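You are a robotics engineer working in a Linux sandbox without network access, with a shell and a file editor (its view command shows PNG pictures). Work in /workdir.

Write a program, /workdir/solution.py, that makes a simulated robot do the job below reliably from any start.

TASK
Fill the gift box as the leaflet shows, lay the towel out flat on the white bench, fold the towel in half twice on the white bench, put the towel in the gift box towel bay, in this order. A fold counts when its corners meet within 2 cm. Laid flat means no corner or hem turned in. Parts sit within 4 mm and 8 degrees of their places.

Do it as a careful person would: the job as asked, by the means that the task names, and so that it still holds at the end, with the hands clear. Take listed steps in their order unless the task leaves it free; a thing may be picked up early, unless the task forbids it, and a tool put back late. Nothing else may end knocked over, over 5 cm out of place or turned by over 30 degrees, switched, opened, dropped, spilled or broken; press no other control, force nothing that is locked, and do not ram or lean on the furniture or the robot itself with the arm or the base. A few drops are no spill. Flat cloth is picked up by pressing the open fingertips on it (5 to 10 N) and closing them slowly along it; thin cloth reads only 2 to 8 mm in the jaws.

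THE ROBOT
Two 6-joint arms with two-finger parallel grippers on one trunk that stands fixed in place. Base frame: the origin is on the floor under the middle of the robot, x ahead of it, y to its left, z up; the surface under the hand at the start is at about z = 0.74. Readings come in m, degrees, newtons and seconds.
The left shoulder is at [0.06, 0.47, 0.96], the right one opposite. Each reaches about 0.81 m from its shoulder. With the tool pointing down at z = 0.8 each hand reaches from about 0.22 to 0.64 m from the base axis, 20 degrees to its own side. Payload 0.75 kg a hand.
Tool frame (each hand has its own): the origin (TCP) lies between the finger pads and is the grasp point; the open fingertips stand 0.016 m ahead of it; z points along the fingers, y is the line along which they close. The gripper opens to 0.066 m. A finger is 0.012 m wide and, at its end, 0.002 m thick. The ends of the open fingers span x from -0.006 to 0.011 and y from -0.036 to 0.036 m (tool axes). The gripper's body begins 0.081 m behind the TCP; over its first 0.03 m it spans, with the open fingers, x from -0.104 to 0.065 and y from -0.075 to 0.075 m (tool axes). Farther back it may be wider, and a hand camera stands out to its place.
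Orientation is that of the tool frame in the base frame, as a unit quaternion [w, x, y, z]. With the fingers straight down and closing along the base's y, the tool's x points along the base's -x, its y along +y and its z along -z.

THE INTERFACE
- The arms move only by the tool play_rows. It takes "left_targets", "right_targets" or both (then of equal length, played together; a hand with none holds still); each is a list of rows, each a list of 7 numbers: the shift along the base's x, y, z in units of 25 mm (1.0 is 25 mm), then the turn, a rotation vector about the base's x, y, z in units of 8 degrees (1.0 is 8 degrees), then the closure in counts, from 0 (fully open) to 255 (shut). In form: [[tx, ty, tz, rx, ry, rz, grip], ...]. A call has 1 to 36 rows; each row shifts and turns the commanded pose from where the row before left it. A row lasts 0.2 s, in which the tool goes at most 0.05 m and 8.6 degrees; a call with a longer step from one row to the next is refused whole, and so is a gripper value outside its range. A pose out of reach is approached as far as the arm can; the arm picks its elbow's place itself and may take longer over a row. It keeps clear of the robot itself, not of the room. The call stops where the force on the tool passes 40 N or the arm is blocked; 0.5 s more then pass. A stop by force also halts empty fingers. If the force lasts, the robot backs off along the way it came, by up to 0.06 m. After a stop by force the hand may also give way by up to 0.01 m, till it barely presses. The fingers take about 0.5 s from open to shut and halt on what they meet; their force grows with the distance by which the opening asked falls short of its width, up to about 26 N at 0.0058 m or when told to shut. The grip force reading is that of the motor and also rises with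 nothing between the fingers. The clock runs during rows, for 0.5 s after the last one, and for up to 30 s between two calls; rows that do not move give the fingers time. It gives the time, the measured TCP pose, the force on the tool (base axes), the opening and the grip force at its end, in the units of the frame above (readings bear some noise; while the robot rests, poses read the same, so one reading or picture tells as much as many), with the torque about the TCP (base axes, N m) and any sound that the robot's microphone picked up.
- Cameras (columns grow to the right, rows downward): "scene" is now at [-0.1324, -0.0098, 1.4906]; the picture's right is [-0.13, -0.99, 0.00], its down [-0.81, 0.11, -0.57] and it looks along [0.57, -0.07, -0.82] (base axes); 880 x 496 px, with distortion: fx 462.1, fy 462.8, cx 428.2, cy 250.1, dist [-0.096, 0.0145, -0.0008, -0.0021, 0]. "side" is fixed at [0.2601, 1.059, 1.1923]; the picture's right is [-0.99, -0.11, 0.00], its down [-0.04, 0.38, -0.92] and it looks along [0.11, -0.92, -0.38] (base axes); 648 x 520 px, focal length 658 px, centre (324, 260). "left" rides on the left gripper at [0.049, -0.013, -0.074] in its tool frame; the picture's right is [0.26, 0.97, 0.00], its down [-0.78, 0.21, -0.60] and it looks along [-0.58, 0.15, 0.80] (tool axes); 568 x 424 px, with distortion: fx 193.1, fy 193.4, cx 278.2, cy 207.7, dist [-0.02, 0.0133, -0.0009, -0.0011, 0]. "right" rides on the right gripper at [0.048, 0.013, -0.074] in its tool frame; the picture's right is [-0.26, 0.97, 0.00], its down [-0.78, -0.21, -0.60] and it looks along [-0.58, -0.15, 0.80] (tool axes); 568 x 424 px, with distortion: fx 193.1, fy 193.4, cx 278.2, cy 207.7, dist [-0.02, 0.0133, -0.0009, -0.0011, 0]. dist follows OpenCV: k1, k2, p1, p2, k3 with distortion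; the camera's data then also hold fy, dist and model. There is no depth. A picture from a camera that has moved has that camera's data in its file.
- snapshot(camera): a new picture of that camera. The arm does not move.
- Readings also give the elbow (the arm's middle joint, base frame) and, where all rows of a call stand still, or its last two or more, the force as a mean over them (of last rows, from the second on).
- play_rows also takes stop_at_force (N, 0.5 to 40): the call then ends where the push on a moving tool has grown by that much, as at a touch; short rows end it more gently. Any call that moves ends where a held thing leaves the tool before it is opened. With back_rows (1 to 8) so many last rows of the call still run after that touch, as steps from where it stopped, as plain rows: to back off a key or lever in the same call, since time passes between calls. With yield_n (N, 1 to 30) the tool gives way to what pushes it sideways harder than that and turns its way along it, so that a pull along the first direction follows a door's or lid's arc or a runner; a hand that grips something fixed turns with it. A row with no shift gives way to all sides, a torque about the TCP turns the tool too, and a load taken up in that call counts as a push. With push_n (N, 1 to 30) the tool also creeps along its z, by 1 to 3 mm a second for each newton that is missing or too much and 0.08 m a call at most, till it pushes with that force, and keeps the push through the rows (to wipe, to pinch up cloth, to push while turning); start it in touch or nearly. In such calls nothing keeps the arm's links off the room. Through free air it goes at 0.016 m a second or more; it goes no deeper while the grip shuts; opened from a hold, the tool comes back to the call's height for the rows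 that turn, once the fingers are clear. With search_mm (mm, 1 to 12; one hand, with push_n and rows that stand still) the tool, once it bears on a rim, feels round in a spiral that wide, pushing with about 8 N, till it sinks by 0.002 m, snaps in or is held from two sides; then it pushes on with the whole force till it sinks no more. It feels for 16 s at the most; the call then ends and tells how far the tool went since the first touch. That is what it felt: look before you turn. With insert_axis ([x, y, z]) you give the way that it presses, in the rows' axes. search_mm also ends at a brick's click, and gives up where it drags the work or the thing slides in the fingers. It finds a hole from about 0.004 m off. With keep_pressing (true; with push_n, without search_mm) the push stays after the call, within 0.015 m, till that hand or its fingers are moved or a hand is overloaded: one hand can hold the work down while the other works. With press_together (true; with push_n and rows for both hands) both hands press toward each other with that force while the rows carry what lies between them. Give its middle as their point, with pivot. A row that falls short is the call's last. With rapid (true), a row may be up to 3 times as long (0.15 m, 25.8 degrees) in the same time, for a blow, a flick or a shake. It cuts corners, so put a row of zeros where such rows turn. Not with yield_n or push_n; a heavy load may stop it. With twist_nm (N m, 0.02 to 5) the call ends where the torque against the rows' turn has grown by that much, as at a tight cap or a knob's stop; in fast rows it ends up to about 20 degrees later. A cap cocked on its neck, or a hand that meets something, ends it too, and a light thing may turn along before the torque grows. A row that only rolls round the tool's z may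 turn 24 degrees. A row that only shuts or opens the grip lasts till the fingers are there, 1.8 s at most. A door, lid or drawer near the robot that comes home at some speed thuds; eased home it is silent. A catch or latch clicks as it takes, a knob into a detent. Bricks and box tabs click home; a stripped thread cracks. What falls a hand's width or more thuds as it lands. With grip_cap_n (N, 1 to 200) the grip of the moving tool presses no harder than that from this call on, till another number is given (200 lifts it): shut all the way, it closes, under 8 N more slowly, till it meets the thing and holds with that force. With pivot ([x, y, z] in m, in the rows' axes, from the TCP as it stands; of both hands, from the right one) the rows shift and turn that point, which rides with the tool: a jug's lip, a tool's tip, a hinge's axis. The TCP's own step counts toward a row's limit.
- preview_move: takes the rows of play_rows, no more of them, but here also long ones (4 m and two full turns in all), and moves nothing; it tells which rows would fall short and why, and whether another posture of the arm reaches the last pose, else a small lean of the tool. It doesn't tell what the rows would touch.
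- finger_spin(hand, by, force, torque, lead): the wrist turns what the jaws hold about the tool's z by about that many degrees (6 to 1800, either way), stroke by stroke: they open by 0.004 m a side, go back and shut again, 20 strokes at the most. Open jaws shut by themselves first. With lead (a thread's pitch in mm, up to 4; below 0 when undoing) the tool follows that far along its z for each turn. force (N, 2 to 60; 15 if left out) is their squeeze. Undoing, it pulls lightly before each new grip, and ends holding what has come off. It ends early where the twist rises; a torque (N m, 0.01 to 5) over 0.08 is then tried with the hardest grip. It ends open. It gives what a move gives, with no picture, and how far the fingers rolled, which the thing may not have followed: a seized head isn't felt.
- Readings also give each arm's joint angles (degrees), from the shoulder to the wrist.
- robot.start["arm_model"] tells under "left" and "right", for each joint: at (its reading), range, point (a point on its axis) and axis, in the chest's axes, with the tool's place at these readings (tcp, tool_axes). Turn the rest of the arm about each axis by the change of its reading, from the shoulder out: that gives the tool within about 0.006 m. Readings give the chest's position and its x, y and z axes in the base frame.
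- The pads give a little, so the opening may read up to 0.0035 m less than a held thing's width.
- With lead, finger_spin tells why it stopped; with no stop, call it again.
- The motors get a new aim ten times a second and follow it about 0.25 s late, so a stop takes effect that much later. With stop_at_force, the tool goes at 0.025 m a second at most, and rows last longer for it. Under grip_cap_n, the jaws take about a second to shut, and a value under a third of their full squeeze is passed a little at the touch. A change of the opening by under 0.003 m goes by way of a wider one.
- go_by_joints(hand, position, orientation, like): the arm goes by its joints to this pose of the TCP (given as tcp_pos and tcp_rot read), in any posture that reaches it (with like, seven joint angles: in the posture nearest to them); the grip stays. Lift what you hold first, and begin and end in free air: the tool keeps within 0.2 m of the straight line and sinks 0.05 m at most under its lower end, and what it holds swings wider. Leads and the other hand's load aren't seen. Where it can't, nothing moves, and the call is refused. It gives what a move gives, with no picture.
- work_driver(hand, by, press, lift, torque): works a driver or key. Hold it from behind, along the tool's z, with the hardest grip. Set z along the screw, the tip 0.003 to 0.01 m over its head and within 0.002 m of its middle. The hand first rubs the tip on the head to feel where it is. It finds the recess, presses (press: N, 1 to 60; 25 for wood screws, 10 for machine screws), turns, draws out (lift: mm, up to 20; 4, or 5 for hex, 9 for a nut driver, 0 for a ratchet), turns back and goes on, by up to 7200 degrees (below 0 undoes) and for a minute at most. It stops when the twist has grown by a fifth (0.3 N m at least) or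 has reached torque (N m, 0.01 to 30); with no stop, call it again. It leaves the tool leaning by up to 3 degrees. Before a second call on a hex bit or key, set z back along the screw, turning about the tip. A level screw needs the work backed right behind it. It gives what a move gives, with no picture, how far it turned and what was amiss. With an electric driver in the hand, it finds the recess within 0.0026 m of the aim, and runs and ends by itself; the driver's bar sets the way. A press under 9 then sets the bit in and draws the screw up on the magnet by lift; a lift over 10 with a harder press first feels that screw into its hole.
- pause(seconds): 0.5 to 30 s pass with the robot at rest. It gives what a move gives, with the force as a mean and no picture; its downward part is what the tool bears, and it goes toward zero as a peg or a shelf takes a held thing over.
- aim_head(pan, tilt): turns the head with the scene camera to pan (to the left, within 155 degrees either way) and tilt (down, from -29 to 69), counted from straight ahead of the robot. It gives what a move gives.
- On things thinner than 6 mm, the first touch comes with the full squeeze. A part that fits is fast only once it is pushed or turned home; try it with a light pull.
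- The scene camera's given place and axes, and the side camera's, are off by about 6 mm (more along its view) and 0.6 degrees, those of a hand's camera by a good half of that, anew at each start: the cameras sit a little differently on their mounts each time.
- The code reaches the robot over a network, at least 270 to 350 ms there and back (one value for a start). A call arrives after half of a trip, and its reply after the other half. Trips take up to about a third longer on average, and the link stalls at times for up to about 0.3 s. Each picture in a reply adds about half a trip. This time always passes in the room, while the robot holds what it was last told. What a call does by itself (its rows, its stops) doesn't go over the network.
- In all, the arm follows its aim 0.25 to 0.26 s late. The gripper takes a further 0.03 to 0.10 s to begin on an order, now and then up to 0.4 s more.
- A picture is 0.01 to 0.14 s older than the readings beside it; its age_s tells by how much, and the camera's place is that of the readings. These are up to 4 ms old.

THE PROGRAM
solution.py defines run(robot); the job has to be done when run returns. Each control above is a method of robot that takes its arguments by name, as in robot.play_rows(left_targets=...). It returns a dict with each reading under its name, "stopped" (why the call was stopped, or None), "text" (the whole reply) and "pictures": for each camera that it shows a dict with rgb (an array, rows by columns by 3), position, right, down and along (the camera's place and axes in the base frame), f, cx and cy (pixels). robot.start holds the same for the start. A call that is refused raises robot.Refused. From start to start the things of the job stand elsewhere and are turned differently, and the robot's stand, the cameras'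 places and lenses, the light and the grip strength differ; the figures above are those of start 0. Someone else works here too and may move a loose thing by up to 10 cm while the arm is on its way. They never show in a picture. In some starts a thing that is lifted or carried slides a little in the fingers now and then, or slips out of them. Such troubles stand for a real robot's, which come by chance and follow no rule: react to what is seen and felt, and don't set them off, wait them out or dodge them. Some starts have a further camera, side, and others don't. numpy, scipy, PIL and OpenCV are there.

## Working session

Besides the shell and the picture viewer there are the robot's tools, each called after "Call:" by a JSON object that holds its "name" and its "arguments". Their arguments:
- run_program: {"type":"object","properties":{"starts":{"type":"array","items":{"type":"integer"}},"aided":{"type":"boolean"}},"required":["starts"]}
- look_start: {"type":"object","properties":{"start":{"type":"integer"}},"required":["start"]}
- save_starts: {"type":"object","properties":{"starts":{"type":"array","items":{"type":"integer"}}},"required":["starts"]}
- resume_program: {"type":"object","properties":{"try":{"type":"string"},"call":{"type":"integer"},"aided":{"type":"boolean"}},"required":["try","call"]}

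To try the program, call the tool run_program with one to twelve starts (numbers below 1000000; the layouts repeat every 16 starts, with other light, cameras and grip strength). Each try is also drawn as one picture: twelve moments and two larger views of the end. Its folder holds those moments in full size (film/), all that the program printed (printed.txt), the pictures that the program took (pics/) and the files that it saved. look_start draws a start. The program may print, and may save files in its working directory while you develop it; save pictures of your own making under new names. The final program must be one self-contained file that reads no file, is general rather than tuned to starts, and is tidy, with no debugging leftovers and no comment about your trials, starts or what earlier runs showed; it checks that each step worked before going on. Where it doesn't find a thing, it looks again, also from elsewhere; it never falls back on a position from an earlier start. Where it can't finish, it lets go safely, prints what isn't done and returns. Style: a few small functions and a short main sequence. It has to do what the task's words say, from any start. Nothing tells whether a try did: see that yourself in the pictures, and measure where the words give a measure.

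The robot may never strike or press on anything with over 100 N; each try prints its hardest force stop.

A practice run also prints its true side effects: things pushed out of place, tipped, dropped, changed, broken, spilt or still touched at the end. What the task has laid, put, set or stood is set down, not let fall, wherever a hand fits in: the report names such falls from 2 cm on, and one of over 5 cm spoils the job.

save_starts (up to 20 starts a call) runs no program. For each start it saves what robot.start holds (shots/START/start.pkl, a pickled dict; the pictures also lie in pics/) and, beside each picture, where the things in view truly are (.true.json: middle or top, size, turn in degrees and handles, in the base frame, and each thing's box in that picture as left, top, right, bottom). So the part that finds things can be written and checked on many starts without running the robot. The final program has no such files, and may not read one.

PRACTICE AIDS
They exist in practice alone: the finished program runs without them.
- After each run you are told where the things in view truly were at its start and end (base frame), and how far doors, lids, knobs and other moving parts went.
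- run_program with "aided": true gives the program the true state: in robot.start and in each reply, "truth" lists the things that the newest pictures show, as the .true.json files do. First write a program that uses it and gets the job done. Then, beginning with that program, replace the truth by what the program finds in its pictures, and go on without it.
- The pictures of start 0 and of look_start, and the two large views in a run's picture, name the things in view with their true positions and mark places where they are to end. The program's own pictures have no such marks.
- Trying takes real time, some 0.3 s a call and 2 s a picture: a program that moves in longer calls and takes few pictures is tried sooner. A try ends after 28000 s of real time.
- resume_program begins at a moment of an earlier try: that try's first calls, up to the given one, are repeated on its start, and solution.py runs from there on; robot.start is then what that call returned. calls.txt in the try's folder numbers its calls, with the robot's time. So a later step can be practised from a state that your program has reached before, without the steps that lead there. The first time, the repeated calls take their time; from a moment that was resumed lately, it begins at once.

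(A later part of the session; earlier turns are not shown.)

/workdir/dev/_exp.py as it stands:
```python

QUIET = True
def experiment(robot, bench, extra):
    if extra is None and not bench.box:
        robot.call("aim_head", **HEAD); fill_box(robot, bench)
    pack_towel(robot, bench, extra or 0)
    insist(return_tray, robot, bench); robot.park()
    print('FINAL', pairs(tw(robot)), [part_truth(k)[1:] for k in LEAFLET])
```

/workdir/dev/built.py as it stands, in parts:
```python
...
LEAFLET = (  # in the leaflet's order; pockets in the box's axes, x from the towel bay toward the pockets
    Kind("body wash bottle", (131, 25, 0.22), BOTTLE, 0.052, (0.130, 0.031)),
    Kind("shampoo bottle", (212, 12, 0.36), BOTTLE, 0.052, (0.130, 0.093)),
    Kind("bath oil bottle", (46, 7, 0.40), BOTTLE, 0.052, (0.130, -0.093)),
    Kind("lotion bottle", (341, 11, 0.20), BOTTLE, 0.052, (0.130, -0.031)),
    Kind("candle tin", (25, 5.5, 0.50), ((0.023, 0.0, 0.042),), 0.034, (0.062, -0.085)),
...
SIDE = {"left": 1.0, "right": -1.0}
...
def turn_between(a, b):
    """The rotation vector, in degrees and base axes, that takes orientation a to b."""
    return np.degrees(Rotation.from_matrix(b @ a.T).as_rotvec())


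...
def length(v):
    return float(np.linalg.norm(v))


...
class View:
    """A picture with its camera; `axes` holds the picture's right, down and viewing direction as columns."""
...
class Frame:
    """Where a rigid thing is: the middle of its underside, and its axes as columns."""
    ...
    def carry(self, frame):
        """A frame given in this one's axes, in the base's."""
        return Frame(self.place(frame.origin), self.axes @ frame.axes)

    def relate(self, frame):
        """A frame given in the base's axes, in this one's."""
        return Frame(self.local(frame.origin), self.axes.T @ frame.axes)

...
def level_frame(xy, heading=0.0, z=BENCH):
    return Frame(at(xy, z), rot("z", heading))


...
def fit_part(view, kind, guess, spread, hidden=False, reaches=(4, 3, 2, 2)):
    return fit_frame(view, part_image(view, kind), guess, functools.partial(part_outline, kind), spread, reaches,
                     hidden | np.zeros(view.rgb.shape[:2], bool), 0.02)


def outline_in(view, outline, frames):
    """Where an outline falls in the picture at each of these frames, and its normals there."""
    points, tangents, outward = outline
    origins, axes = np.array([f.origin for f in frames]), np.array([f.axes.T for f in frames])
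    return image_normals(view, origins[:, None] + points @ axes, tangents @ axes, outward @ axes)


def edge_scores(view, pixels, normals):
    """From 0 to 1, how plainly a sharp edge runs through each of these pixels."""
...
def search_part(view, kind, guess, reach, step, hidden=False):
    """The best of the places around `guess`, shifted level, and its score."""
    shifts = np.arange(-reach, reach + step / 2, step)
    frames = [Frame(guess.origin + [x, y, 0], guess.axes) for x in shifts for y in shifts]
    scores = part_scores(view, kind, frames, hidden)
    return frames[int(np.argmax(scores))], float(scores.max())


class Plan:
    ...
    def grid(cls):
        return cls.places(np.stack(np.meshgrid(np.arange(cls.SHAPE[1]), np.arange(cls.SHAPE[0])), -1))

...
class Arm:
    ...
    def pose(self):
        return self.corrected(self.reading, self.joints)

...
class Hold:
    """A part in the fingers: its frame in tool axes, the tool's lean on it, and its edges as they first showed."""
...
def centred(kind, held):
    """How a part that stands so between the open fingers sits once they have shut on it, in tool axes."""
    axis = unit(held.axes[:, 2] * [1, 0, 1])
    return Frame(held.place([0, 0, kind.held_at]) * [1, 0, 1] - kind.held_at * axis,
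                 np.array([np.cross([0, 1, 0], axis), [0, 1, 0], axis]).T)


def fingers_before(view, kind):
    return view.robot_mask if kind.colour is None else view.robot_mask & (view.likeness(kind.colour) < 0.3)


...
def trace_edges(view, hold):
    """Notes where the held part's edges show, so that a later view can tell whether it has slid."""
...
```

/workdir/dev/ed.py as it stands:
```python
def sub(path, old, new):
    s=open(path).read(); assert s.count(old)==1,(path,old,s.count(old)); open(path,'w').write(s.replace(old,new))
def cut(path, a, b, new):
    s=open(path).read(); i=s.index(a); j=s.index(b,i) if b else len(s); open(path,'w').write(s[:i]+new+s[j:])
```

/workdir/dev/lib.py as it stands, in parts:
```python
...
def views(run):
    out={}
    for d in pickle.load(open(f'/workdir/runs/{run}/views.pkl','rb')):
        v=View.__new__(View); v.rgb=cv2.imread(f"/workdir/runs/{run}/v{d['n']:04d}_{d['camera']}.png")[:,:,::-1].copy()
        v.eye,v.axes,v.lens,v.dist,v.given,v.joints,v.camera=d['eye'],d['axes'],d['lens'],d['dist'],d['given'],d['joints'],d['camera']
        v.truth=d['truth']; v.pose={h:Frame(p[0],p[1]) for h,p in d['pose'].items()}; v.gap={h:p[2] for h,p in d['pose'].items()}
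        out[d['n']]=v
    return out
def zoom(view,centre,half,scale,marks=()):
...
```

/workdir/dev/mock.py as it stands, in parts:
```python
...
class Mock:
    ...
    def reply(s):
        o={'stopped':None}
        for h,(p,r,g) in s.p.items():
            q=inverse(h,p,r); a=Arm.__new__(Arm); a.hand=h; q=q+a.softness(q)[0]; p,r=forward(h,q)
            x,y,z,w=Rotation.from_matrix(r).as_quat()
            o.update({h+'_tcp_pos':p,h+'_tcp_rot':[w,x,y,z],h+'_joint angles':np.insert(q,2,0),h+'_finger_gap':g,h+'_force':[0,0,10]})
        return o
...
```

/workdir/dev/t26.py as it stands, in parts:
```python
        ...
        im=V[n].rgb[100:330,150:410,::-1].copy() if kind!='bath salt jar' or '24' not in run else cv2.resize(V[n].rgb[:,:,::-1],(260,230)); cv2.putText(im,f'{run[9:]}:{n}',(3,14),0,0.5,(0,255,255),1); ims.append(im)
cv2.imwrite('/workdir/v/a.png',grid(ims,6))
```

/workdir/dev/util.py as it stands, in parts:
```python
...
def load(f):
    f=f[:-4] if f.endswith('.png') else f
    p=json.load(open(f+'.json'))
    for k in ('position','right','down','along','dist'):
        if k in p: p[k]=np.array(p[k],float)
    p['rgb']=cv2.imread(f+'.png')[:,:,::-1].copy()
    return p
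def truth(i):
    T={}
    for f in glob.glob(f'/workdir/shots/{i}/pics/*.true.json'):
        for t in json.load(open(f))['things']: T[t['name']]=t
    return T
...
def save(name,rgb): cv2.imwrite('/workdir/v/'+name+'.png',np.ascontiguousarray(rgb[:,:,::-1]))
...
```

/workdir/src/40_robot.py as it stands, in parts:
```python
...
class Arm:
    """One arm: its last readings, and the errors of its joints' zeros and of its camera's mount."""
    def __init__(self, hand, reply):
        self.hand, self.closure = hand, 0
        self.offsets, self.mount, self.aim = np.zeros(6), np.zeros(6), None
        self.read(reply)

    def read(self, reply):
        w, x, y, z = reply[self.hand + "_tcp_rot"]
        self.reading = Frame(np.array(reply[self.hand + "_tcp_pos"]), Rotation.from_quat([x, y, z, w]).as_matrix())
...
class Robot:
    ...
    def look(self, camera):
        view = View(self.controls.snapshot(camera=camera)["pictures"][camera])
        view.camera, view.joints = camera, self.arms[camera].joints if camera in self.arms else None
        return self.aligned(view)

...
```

```bash
cd /workdir/dev; cat > t34.py <<'E'
from lib import *
import built
built.part_truth=lambda k:''
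V=views('044_start23'); k=LEAFLET[1]
class A: pass
def hold_at(v,k,lean=0):
    a=A(); a.pose=v.pose['right']; a.gap=v.gap['right']; t=v.truth[k.name]
    f,s=search_part(v,k,level_frame(t['centre']),0.012,0.001,fingers_before(v,k)); f=fit_part(v,k,f,(0.002,0.002,0.003,1,1,1e-3),fingers_before(v,k))[0]
    h=Hold(a,k,centred(k,a.pose.relate(f)),lean); trace_edges(v,h); return h
h=hold_at(V[86],k); ims=[]
for n in (86,92,96,103):
    v=V[n]; h.arm.pose=v.pose['right']; f=h.arm.pose.carry(h.frame); px,nr=outline_in(v,h.edges,[f]); s=edge_scores(v,px,nr)[0]; print(n,s.mean())
    ims.append(zoom(v,(270,185),75,4,[(px[0][s>0.5],(0,255,0)),(px[0][s<=0.5],(255,0,0))]))
save(grid(ims,4),'a') if 0 else cv2.imwrite('/workdir/v/a.png',grid([np.clip(255*(i[:,:,::-1]/255.)**0.7,0,255).astype(np.uint8) for i in ims],4))
E
python3 t34.py
```

```text
  traced 56 
86 0.9709517
92 0.76381636
96 0.7411641
103 0.47063717
```

View /workdir/v/a.png

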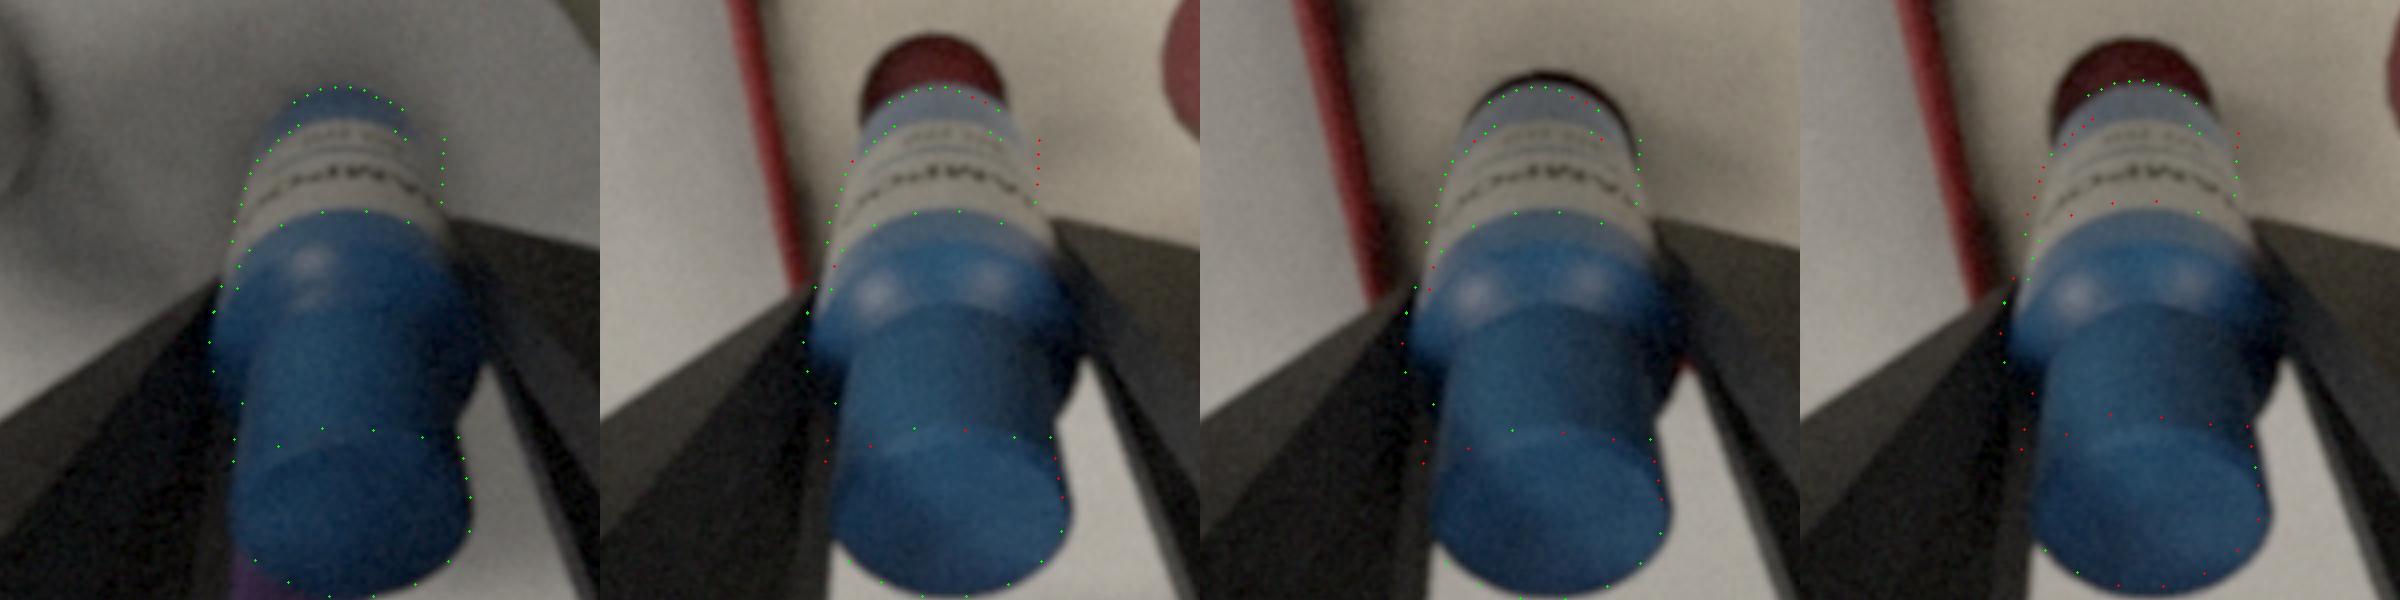

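```bash
cd /workdir/dev; python3 - <<'E'
from lib import *
L=pickle.load(open('/workdir/runs/044_start23/log.pkl','rb'))
print([ (k, type(v).__name__) for k,v in [l for l in L if l[1]=='snapshot'][3][3].items()]); print([l for l in L if l[1]=='snapshot'][3][3]['text'][:400]); print([l for l in L if l[1]=='snapshot'][3][3]['pictures'])
for run in ('044_start23','044_start17','043_start13'):
    L=pickle.load(open(f'/workdir/runs/{run}/log.pkl','rb')); last=None; rel=[]
    for n,name,a,o in L:
        if 'right_tcp_pos' in o: last=o
        if name=='snapshot' and a['camera']=='right':
            p=o['pictures']['right']; w,x,y,z=last['right_tcp_rot']; F=Frame(np.array(last['right_tcp_pos']),Rotation.from_quat([x,y,z,w]).as_matrix())
            c=F.relate(Frame(np.array(p['position']),np.array([p['right'],p['down'],p['along']]).T)); rel.append((n,c.origin*1000,c.axes))
    m=np.median([r[1] for r in rel],0); R=np.median([r[2] for r in rel],0)
    d=np.array([length(r[1]-m) for r in rel]); t=np.array([length(turn_between(R,r[2])) for r in rel])
    print(run,m,len(rel),'mm pct',np.percentile(d,[50,75,90,97,100]),'deg',np.percentile(t,[50,75,90,97,100])); print([(r[0],round(x,1)) for r,x in zip(rel,d) if x>0.7][:30])
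E
```

```text
[('stopped', 'NoneType'), ('text', 'str'), ('taken', 'str'), ('truth', 'list'), ('pictures', 'dict')]
taken
{'right': {'position': array([ 0.331, -0.117,  0.976]), 'right': array([ 0.606,  0.795, -0.02 ]), 'down': array([ 0.679, -0.505,  0.533]), 'along': array([ 0.413, -0.337, -0.846]), 'f': 193.1, 'cx': 278.2, 'cy': 207.7, 'fy': 193.4, 'dist': array([-0.02 ,  0.013, -0.001, -0.001,  0.   ]), 'model': 'radial', 'age_s': 0.047}}
044_start23 [ 48.143  12.5   -73.305] 37 mm pct [0.495 0.592 0.682 0.911 1.033] deg [0.079 0.095 0.114 0.136 0.23 ]
[(103, np.float64(1.0)), (145, np.float64(0.8)), (156, np.float64(0.9))]
044_start17 [ 48.287  12.374 -73.065] 81 mm pct [0.521 0.985 1.214 1.527 1.934] deg [0.087 0.106 0.168 0.261 0.356]
[(5, np.float64(1.2)), (7, np.float64(0.8)), (9, np.float64(1.2)), (11, np.float64(1.3)), (38, np.float64(0.7)), (74, np.float64(0.9)), (89, np.float64(1.2)), (106, np.float64(1.0)), (109, np.float64(1.5)), (122, np.float64(1.2)), (134, np.float64(1.2)), (138, np.float64(0.9)), (140, np.float64(0.8)), (153, np.float64(1.0)), (192, np.float64(0.8)), (300, np.float64(0.8)), (302, np.float64(1.4)), (304, np.float64(1.5)), (306, np.float64(1.3)), (330, np.float64(1.8)), (332, np.float64(1.0)), (334, np.float64(1.2)), (336, np.float64(1.0)), (415, np.float64(1.0)), (424, np.float64(0.8)), (442, np.float64(0.7)), (465, np.float64(1.1)), (467, np.float64(1.0)), (469, np.float64(1.2)), (471, np.float64(1.4))]
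043_start13 [ 48.13   13.472 -73.008] 94 mm pct [0.605 0.766 1.025 1.243 1.46 ] deg [0.08  0.102 0.13  0.186 0.221]
[(5, np.float64(0.8)), (7, np.float64(1.1)), (11, np.float64(1.0)), (46, np.float64(1.0)), (65, np.float64(1.0)), (71, np.float64(0.7)), (76, np.float64(1.5)), (81, np.float64(1.4)), (89, np.float64(1.0)), (106, np.float64(0.7)), (110, np.float64(0.9)), (118, np.float64(1.0)), (179, np.float64(0.7)), (218, np.float64(0.9)), (236, np.float64(0.8)), (240, np.float64(0.9)), (257, np.float64(0.7)), (268, np.float64(0.8)), (273, np.float64(0.7)), (277, np.float64(1.0)), (279, np.float64(0.8)), (281, np.float64(0.7)), (328, np.float64(0.8)), (330, np.float64(0.8)), (342, np.float64(0.7)), (349, np.float64(0.7)), (355, np.float64(1.2)), (360, np.float64(0.8)), (364, np.float64(0.7)), (366, np.float64(0.8))]
```

```bash
cd /workdir; PYTHONPATH=dev python3 - <<'E'
from ed import *
p='src/40_robot.py'
sub(p,'''        self.read(reply)

    def read(''','''        self.read(reply)
        self.seen_from_camera = Frame(*View(reply["pictures"][hand]).given).relate(self.reading)

    def read(''')
sub(p,'''        view = View(self.controls.snapshot(camera=camera)["pictures"][camera])
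        view.camera, view.joints = camera, self.arms[camera].joints if camera in self.arms else None
''','''        """A new view. A hand's view also tells where that arm has crept to since its last readings."""
        view, arm = View(self.controls.snapshot(camera=camera)["pictures"][camera]), self.arms.get(camera)
        view.camera, view.joints = camera, arm and arm.joints
        if arm:
            arm.reading = Frame(*view.given).carry(arm.seen_from_camera)
''')
E
cd dev; python3 - <<'E'
import pickle,glob,numpy as np
from lib import *
for f in sorted(glob.glob('/workdir/shots/*/start.pkl'))[:6]:
    s=pickle.load(open(f,'rb')); print(list(s['pictures']),[ (Arm(h,s).seen_from_camera.origin*1000).round(2) for h in SIDE], repr(s['pictures']['right']['right'].tolist()), s['pictures']['right']['position'].tolist(), s['right_tcp_rot'])
L=pickle.load(open('/workdir/runs/044_start23/log.pkl','rb'))
print([(l[1],list(l[3].get('pictures',{}))) for l in L[:8]])
E
```

```text
['scene', 'right', 'left', 'side'] [array([ 0.56, -4.25, 89.89]), array([-0.02, -4.  , 88.27])] [0.2531, 0.9671, -0.0221] [0.2217, -0.0923, 1.1427] [-0.005, -0.003, 1.0, -0.009]
['scene', 'right', 'left', 'side'] [array([-0.3 , -4.14, 90.06]), array([ 0.09, -2.92, 89.07])] [0.2533, 0.9672, -0.0196] [0.2804, -0.1148, 1.0775] [-0.007, -0.001, 1.0, -0.009]
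['scene', 'right', 'left', 'side'] [array([-0.16, -4.73, 89.79]), array([-0.63, -2.92, 88.99])] [0.2529, 0.9674, -0.0168] [0.3079, -0.205, 1.1395] [-0.009, -0.003, 1.0, -0.007]
['scene', 'right', 'left', 'side'] [array([ 0.25, -4.22, 89.77]), array([-0.03, -3.97, 88.36])] [0.2531, 0.9673, -0.0164] [0.2919, -0.2323, 1.1538] [-0.008, -0.002, 1.0, -0.006]
['scene', 'right', 'left', 'side'] [array([ 0.23, -4.65, 89.81]), array([-0.6 , -3.46, 88.54])] [0.2529, 0.9673, -0.0189] [0.2688, -0.1444, 1.1302] [-0.008, -0.001, 1.0, -0.008]
['scene', 'right', 'left', 'side'] [array([ 0.3 , -4.68, 89.62]), array([-0.87, -3.42, 88.52])] [0.251, 0.9679, -0.0162] [0.273, -0.1351, 1.0956] [-0.006, -0.003, 1.0, -0.007]
[('aim_head', []), ('play_rows', []), ('snapshot', ['scene']), ('play_rows', []), ('snapshot', ['right']), ('play_rows', []), ('snapshot', ['right']), ('play_rows', [])]
```

```bash
cd /workdir; wc -l src/*; ls dev | head -100; cat dev/mk.sh; cat build.py
```

```text
    11 src/00_head.py
    47 src/05_job.py
    89 src/10_geometry.py
   157 src/20_view.py
   308 src/30_things.py
   254 src/40_robot.py
   191 src/45_bench.py
   236 src/50_parts.py
   144 src/55_pack.py
   186 src/60_cloth.py
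   112 src/62_room.py
   127 src/65_hang.py
    82 src/70_spread.py
   121 src/75_fold.py
    90 src/90_main.py
  2155 total
_exp.py
base0.py
built.py
cloth0.py
cloth_old.py
e_all.py
e_drop.py
e_f1.py
e_f2.py
e_f3.py
e_f4.py
e_f5.py
e_f6.py
e_f7.py
e_f8.py
e_f9.py
e_g1.py
e_g2.py
e_id.py
e_items.py
e_keep.py
e_t1.py
e_t10.py
e_t11.py
e_t12.py
e_t2.py
e_t3.py
e_t4.py
e_t5.py
e_t6.py
e_t7.py
e_t8.py
e_t9.py
ed.py
fit_box.py
fit_err.py
fit_fingers.py
fit_play.py
grips.pkl
handerr.pkl
harness.py
held.pkl
jl.py
layouts.py
lg.py
lib.py
m.py
ma.sh
mk.sh
mock.py
sm.sh
st1.py
t1.py
t10.py
t11.py
t12.py
t13.py
t14.py
t15.py
t16.py
t17.py
t18.py
t19.py
t2.py
t20.py
t21.py
t22.py
t23.py
t24.py
t25.py
t26.py
t27.py
t28.py
t29.py
t3.py
t30.py
t31.py
t32.py
t33.py
t34.py
t4.py
t5.py
t6.py
t7.py
t8.py
t9.py
t_scene.py
tips.pkl
util.py
#!/bin/bash
# mk.sh exp [ck]
cd /workdir; cat dev/cloth0.py dev/$1.py > dev/_exp.py; python3 build.py dev/_exp.py $2
"""python3 build.py dev/exp.py [checkpoint.pkl]  |  python3 build.py final"""
import sys, glob, base64, zlib, pickle
src=''.join(open(f).read() for f in sorted(glob.glob('/workdir/src/*.py')))
if sys.argv[1]=='final':
    src=''.join(l for l in src.splitlines(True) if '# DEBUG' not in l).rstrip()+'\n'
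else:
    st=base64.b64encode(zlib.compress(open(sys.argv[2],'rb').read())).decode() if len(sys.argv)>2 else ''
    if st: print('resume at call',pickle.load(open(sys.argv[2],'rb'))['n'])
    src+=f'STATE={st!r}\nQUIET=False\n'+open('/workdir/dev/harness.py').read()+open(sys.argv[1]).read()
compile(src,'solution.py','exec'); open('/workdir/solution.py','w').write(src)
```

```bash
cd /workdir; cat src/00_head* src/05_job* src/40_robot*
```

```text
"""Fills the gift box, lays the towel flat, folds it twice and puts it in the box's towel bay."""
import functools
import itertools
import math
from dataclasses import dataclass, field

import cv2
import numpy as np
from scipy.optimize import least_squares
from scipy.spatial.transform import Rotation

# ---------------------------------------------------------------- the things of the job

BENCH = 0.74
BOX_HALF, BOX_HEIGHT, BOX_WALL = (0.165, 0.133), 0.036, 0.0035
BOX_FLOOR, INSERT_TOP, DIVIDER = 0.005, 0.024, (0.0215, 0.026)
BAY_MIDDLE = np.array([-0.07, 0.0, BOX_FLOOR])
TRAY_HALF, TRAY_HEIGHT = (0.135, 0.105), 0.022
TOWEL_LENGTH, TOWEL_WIDTH, LAYER = 0.432, 0.25, 0.0028
BOX_COLOUR, TRAY_COLOUR, TOWEL_COLOUR = (1, 14, 0.38), (34, 7, 0.45), (186, 18, 0.22)


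@dataclass(frozen=True)
class Kind:
    """A part: its colour, its sections (radius, from, to), the height it is held at and its pocket in the box."""
    name: str
    colour: tuple
    sections: tuple
    held_at: float
    pocket: tuple

    @property
    def radius(self):
        return self.sections[0][0]

    @property
    def height(self):
        return self.sections[-1][2]


BOTTLE = ((0.015, 0.0, 0.058), (0.0105, 0.066, 0.082))
LEAFLET = (  # in the leaflet's order; pockets in the box's axes, x from the towel bay toward the pockets
    Kind("body wash bottle", (131, 25, 0.22), BOTTLE, 0.052, (0.130, 0.031)),
    Kind("shampoo bottle", (212, 12, 0.36), BOTTLE, 0.052, (0.130, 0.093)),
    Kind("bath oil bottle", (46, 7, 0.40), BOTTLE, 0.052, (0.130, -0.093)),
    Kind("lotion bottle", (341, 11, 0.20), BOTTLE, 0.052, (0.130, -0.031)),
    Kind("candle tin", (25, 5.5, 0.50), ((0.023, 0.0, 0.042),), 0.034, (0.062, -0.085)),
    Kind("hand cream jar", None, ((0.021, 0.0, 0.046),), 0.036, (0.062, 0.0)),
    Kind("bath salt jar", (261, 20, 0.25), ((0.021, 0.0, 0.052),), 0.042, (0.062, 0.085)),
)
CANDLE = LEAFLET[4]
POCKET_DEPTH, POCKET_PLAY, FOOT_ROUNDING = INSERT_TOP - BOX_FLOOR, 0.001, 0.0017


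class Trouble(Exception):
    """A step could not be done."""


# ---------------------------------------------------------------- moving the robot

FULL_GAP, FINGERTIP, PAD_MIDDLE = 0.066, 0.016, 0.003
GRIPPER_BODY = np.array([*itertools.product((-0.04, 0.04), (-0.075, 0.075), [-0.081]), (0.066, 0, -0.07),
                         (-0.104, 0, -0.081), (-0.02, 0, -0.2), (0.02, 0, -0.2)])
PARKED = {"left": Frame(np.array([0.25, 0.62, 1.02]), tool(30)), "right": Frame(np.array([0.24, -0.66, 1.02]), tool(-30))}


class Arm:
    """One arm: its last readings, and the errors of its joints' zeros and of its camera's mount."""

    def __init__(self, hand, reply):
        self.hand, self.closure = hand, 0
        self.offsets, self.mount, self.aim = np.zeros(6), np.zeros(6), None
        self.read(reply)
        self.seen_from_camera = Frame(*View(reply["pictures"][hand]).given).relate(self.reading)

    def read(self, reply):
        w, x, y, z = reply[self.hand + "_tcp_rot"]
        self.reading = Frame(np.array(reply[self.hand + "_tcp_pos"]), Rotation.from_quat([x, y, z, w]).as_matrix())
        self.joints = np.delete(reply[self.hand + "_joint angles"], 2)
        self.gap, self.force = reply[self.hand + "_finger_gap"], np.array(reply[self.hand + "_force"])

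    def corrected(self, read, joints, mount=np.zeros(6)):
        """Where a frame that rides on the gripper truly is."""
        (p, r), (true_p, true_r) = forward(self.hand, joints), forward(self.hand, joints + self.offsets)
        return Frame(true_p + true_r @ (r.T @ (read.origin - p) + mount[:3]), true_r @ turned(mount[3:]) @ r.T @ read.axes)

    @property
    def pose(self):
        return self.corrected(self.reading, self.joints)

    def solve(self, pose, twist=0.0):
        """The joint angles for a pose; of the wrist's two postures, the one whose twist is nearer to the given one."""
        q = inverse(self.hand, pose.origin, pose.axes)
        flipped = np.r_[q[:3], wrap(q[3] + 180), -q[4], wrap(q[5] + 180)]
        return min(q, flipped, key=lambda angles: abs(angles[3] - twist))

    def bend(self, pose):
        """By how many degrees the wrist is bent downward. When it is nearly straight, the arm follows badly."""
        q = self.solve(pose)
        return q[4] * math.cos(math.radians(q[3]))

    def reaches(self, pose, margin=0.0):
        """Whether the joints allow this pose, and the gripper's body keeps off the robot's own platform."""
        x, _, z = pose.place(GRIPPER_BODY).T
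        if np.any((x < np.where(z < 0.835, 0.18, 0.148) + 0.002 * margin) & (z < 0.9)):
            return False
        return joint_margin(self.hand, pose.origin, pose.axes) > margin

    def azimuth(self, position):
        return bearing(position[:2] - shoulder(self.hand)[:2])

    def between(self, a, b, share):
        """A pose on the straight way from a to b; a wide turn goes the way that the wrist allows."""
        if length(turn_between(a.axes, b.axes)) > 100:
            middle = Frame((a.origin + b.origin) / 2, forward(self.hand, (self.solve(a) + self.solve(b)) / 2)[1])
            a, b, share = (a, middle, 2 * share) if share < 0.5 else (middle, b, 2 * share - 1)
        return Frame(a.origin + share * (b.origin - a.origin), turned(share * turn_between(a.axes, b.axes)) @ a.axes)

    def softness(self, q):
        """Degrees by which each joint sags under the arm's weight, and by which friction lets it trail."""
        position, axes = forward(self.hand, q)
        reach = length((position - 0.15 * axes[:, 2] - shoulder(self.hand))[:2])
        return (np.array([0, 3.1 * reach - 0.33, 0.5, 0, 0.15, 0]),
                np.array([0.27, 0.27 + 1.1 * reach, 0.4, 0.1, 0.12, 0.25]))

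    def aims(self, poses):
        """The joint aims from here through these poses, each led by the sag and the friction to be overcome."""
        twist = self.joints[3]
        rest = self.solve(self.pose, twist) - self.offsets
        sag, band = self.softness(rest)
        lead = 0 * band if self.aim is None else np.clip(self.aim + sag - rest, -band - 0.3, band + 0.3)
        aims = [rest + lead - sag]
        for pose in poses:
            q = self.solve(pose, twist) - self.offsets
            twist = q[3] if abs(q[4]) > 4 else twist
            sag, band = self.softness(q)
            moves = np.abs(q - rest) > 0.05
            lead, rest = np.where(moves, band * np.sign(q - rest), lead), np.where(moves, q, rest)
            aims.append(q + lead - sag)
        if abs(twist) > max(155, abs(self.joints[3])):
            raise Trouble(f"the {self.hand} wrist would wind up")
        return aims

    def arc(self, start, goal):
        """Poses from start to goal with every joint turning evenly."""
        first = self.solve(start, self.joints[3])
        return [Frame(*forward(self.hand, q)) for q in np.linspace(first, self.solve(goal), 13)]


def rows_through(poses, closures):
    return [[*((b.origin - a.origin) / 0.025).tolist(), *(turn_between(a.axes, b.axes) / 8).tolist(), int(closure)]
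            for a, b, closure in zip(poses, poses[1:], closures)]


def fingertips(arm):
    return arm.pose.place([PAD_MIDDLE, 0, FINGERTIP])


def with_fingertips(tips, axes):
    return Frame(tips - axes @ [PAD_MIDDLE, 0, FINGERTIP], axes)


def reaching(arm, tips, axes):
    """The fingertips at `tips` with these axes, leaned away from the shoulder no more than the reach asks."""
    hinge = rot("z", arm.azimuth(tips) - 90)[:, 0]
    poses = (with_fingertips(tips, turned(lean * hinge) @ axes) for lean in range(0, 121, 3))
    return next((pose for pose in poses if arm.reaches(pose, 2.5)), with_fingertips(tips, axes))


def raised(arm, z):
    """The tool where it is, with the fingertips no lower than z."""
    return reaching(arm, at(fingertips(arm), max(fingertips(arm)[2], z)), arm.pose.axes)


def shifted(pose, shift):
    return Frame(pose.origin + shift, pose.axes)


def at_height(pose, z):
    return Frame(at(pose.origin, z), pose.axes)


def closure_for(gap):
    return round(255 * (1 - min(max(gap / FULL_GAP, 0), 1)))


class Robot:
    """The robot in true coordinates."""

    def __init__(self, controls):
        self.controls = controls
        self.arms = {hand: Arm(hand, controls.start) for hand in SIDE}
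        self.left, self.right = self.arms["left"], self.arms["right"]
        self.head_error = np.zeros(6)

    def other(self, arm):
        return self.left if arm is self.right else self.right

    def call(self, control, **arguments):
        reply = getattr(self.controls, control)(**arguments)
        for arm in self.arms.values():
            arm.read(reply)
        return reply["stopped"]

    def move(self, ways, speed=0.17, turn_rate=32.0, settle=0, gap=None, may_stop=False, **options):
        """Takes each arm through its list of poses, all in step. With `gap`, the fingers go there on the way."""
        ways = {arm: [arm.pose] + list(way) for arm, way in ways.items()}
        spans = np.max([[max(length(b.origin - a.origin) / speed, length(turn_between(a.axes, b.axes)) / turn_rate, 1e-3)
                         for a, b in zip(way, way[1:])] for way in ways.values()], axis=0)
        steps = np.minimum(np.arange(1, math.ceil(spans.sum() / 0.2) + 2), 2)
        clock = np.cumsum(np.minimum(steps, steps[::-1]), dtype=float)
        marks = np.interp(clock / clock[-1] * spans.sum(), np.r_[0, np.cumsum(spans)], np.arange(len(spans) + 1))
        marks = np.r_[marks, [marks[-1]] * settle]
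        plans = {}
        for arm, way in ways.items():
            legs = np.minimum(marks.astype(int), len(spans) - 1)
            poses = [arm.between(way[leg], way[leg + 1], mark - leg) for leg, mark in zip(legs, marks)]
            if not all(arm.reaches(pose, -2.4) for pose in poses[len(poses) // 4:]):
                raise Trouble(f"a pose is out of the {arm.hand} arm's reach")
            goal = arm.closure if gap is None else closure_for(gap)
            plans[arm] = arm.aims(poses), np.linspace(arm.closure, goal, len(poses) + 1)[1:].round()
        stopped = self.play(plans, **options)
        if stopped and not may_stop:
            raise Trouble(f"the move was stopped ({stopped})")
        print("  FAR", [round(length(arm.pose.origin - way[-1].origin), 3) for arm, way in ways.items()], self.controls.n) if max(length(arm.pose.origin - way[-1].origin) for arm, way in ways.items()) > 0.012 else 0  # DEBUG
        if not may_stop and any(length(arm.pose.origin - way[-1].origin) > 0.035 for arm, way in ways.items()):
            raise Trouble("an arm did not get where it was sent")

    def swing(self, goals, level=BENCH, **options):
        """Lifts the fingertips to the level, and takes the arms to these poses with every joint turning evenly."""
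        self.move({arm: arm.arc(raised(arm, level), goal) for arm, goal in goals.items()}, **options)

    def play(self, plans, **options):
        """Plays each arm's joint aims and closures, with overlong rows split; returns why it stopped, if it did."""
        rows = {arm: np.array(rows_through([Frame(*forward(arm.hand, q)) for q in aims], closures))
                for arm, (aims, closures) in plans.items()}
        sizes = [np.linalg.norm(table[:, :6].reshape(-1, 2, 3), axis=2) / (1.95, 1.05) for table in rows.values()]
        pieces = np.max(sizes, axis=(0, 2)).astype(int) + 1
        rows = {arm: [[*(row[:6] / count).tolist(), int(row[6])] for row, count in zip(table, pieces) for _ in range(count)]
                for arm, table in rows.items()}
        for first in range(0, pieces.sum(), 36):
            batch = {arm: table[first:first + 36] for arm, table in rows.items()}
            stopped = self.call("play_rows", **{arm.hand + "_targets": table for arm, table in batch.items()}, **options)
            for arm, table in batch.items():
                arm.closure, arm.aim = table[-1][6], arm.joints if stopped else plans[arm][0][-1]
            if stopped:
                return stopped
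        return None

    def grip(self, arms, gap, rows=1, **options):
        """Takes the fingers of these arms to a gap, over so many rows."""
        goal, targets = closure_for(gap), {}
        for arm in arms:
            closures = np.linspace(arm.closure, goal, rows + 1)[1:].round()
            targets[arm.hand + "_targets"] = [[0, 0, 0, 0, 0, 0, int(c)] for c in (*closures, goal)]
            arm.closure = goal
        return self.call("play_rows", **targets, **options)

    def settle_at(self, goals, tolerance=0.001, tries=4, **options):
        """Brings the arms to these poses as nearly as their friction allows."""
        for _ in range(tries):
            ways = {arm: [goal] for arm, goal in goals.items() if length(goal.origin - arm.pose.origin) > tolerance}
            if not ways:
                return
            self.move(ways, speed=0.06, **options)

    def travel(self, arm, goal, level, **options):
        """Up to the level, across, and down to the goal."""
        here = arm.pose
        way = [at_height(pose, max(level, pose.origin[2])) for pose in (here, goal)]
        self.move({arm: way + [goal]}, **options)

    def park(self, *arms):
        """Takes the arms up and out of the scene camera's view."""
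        goals = {arm: PARKED[arm.hand] for arm in arms or self.arms.values()
                 if length(arm.pose.origin - PARKED[arm.hand].origin) > 0.03}
        if goals:
            self.swing(goals, BENCH + 0.125, speed=0.2)

    def look(self, camera):
        """A new view. A hand's view also tells where that arm has crept to since its last readings."""
        view, arm = View(self.controls.snapshot(camera=camera)["pictures"][camera]), self.arms.get(camera)
        view.camera, view.joints = camera, arm and arm.joints
        if arm:
            arm.reading = Frame(*view.given).carry(arm.seen_from_camera)
        return self.aligned(view)

    def aligned(self, view):
        """Gives the view its camera's true place, as far as that is known."""
        if view.camera in self.arms:
            arm = self.arms[view.camera]
            camera = arm.corrected(Frame(*view.given), view.joints, arm.mount)
        else:
            camera = Frame(*view.given).moved(self.head_error)
        view.eye, view.axes = camera.origin, camera.axes
        return view


def gripper_points(hand, gap):
    """Points on the gripper's underside and flanks, in tool axes."""
    points = []
    for back in (0, 0.008, 0.018, 0.03, 0.042, 0.055, 0.07, 0.085):
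        for x in (-0.003 - 0.15 * back, 0.003, 0.008 + 0.2 * back):
            for y in np.linspace(gap / 2, gap / 2 + min(0.002 + 0.43 * back, 0.035), 3):
                points += [(x, y, FINGERTIP - back), (x, -y, FINGERTIP - back)]
    points += itertools.product(np.linspace(-0.04, 0.04, 5), np.linspace(-0.075, 0.075, 9), [-0.081])
    points += itertools.product((-0.104, -0.08, -0.06), (-0.025, 0, 0.025), [-0.081])
    points += itertools.product((-0.04, 0.04), (-0.04, 0, 0.04), (-0.12, -0.16, -0.2))
    points += itertools.product((0.038, 0.052, 0.066), -0.013 * SIDE[hand] + np.array([-0.015, 0, 0.015]), (-0.07, -0.09))
    return np.array(points)
```

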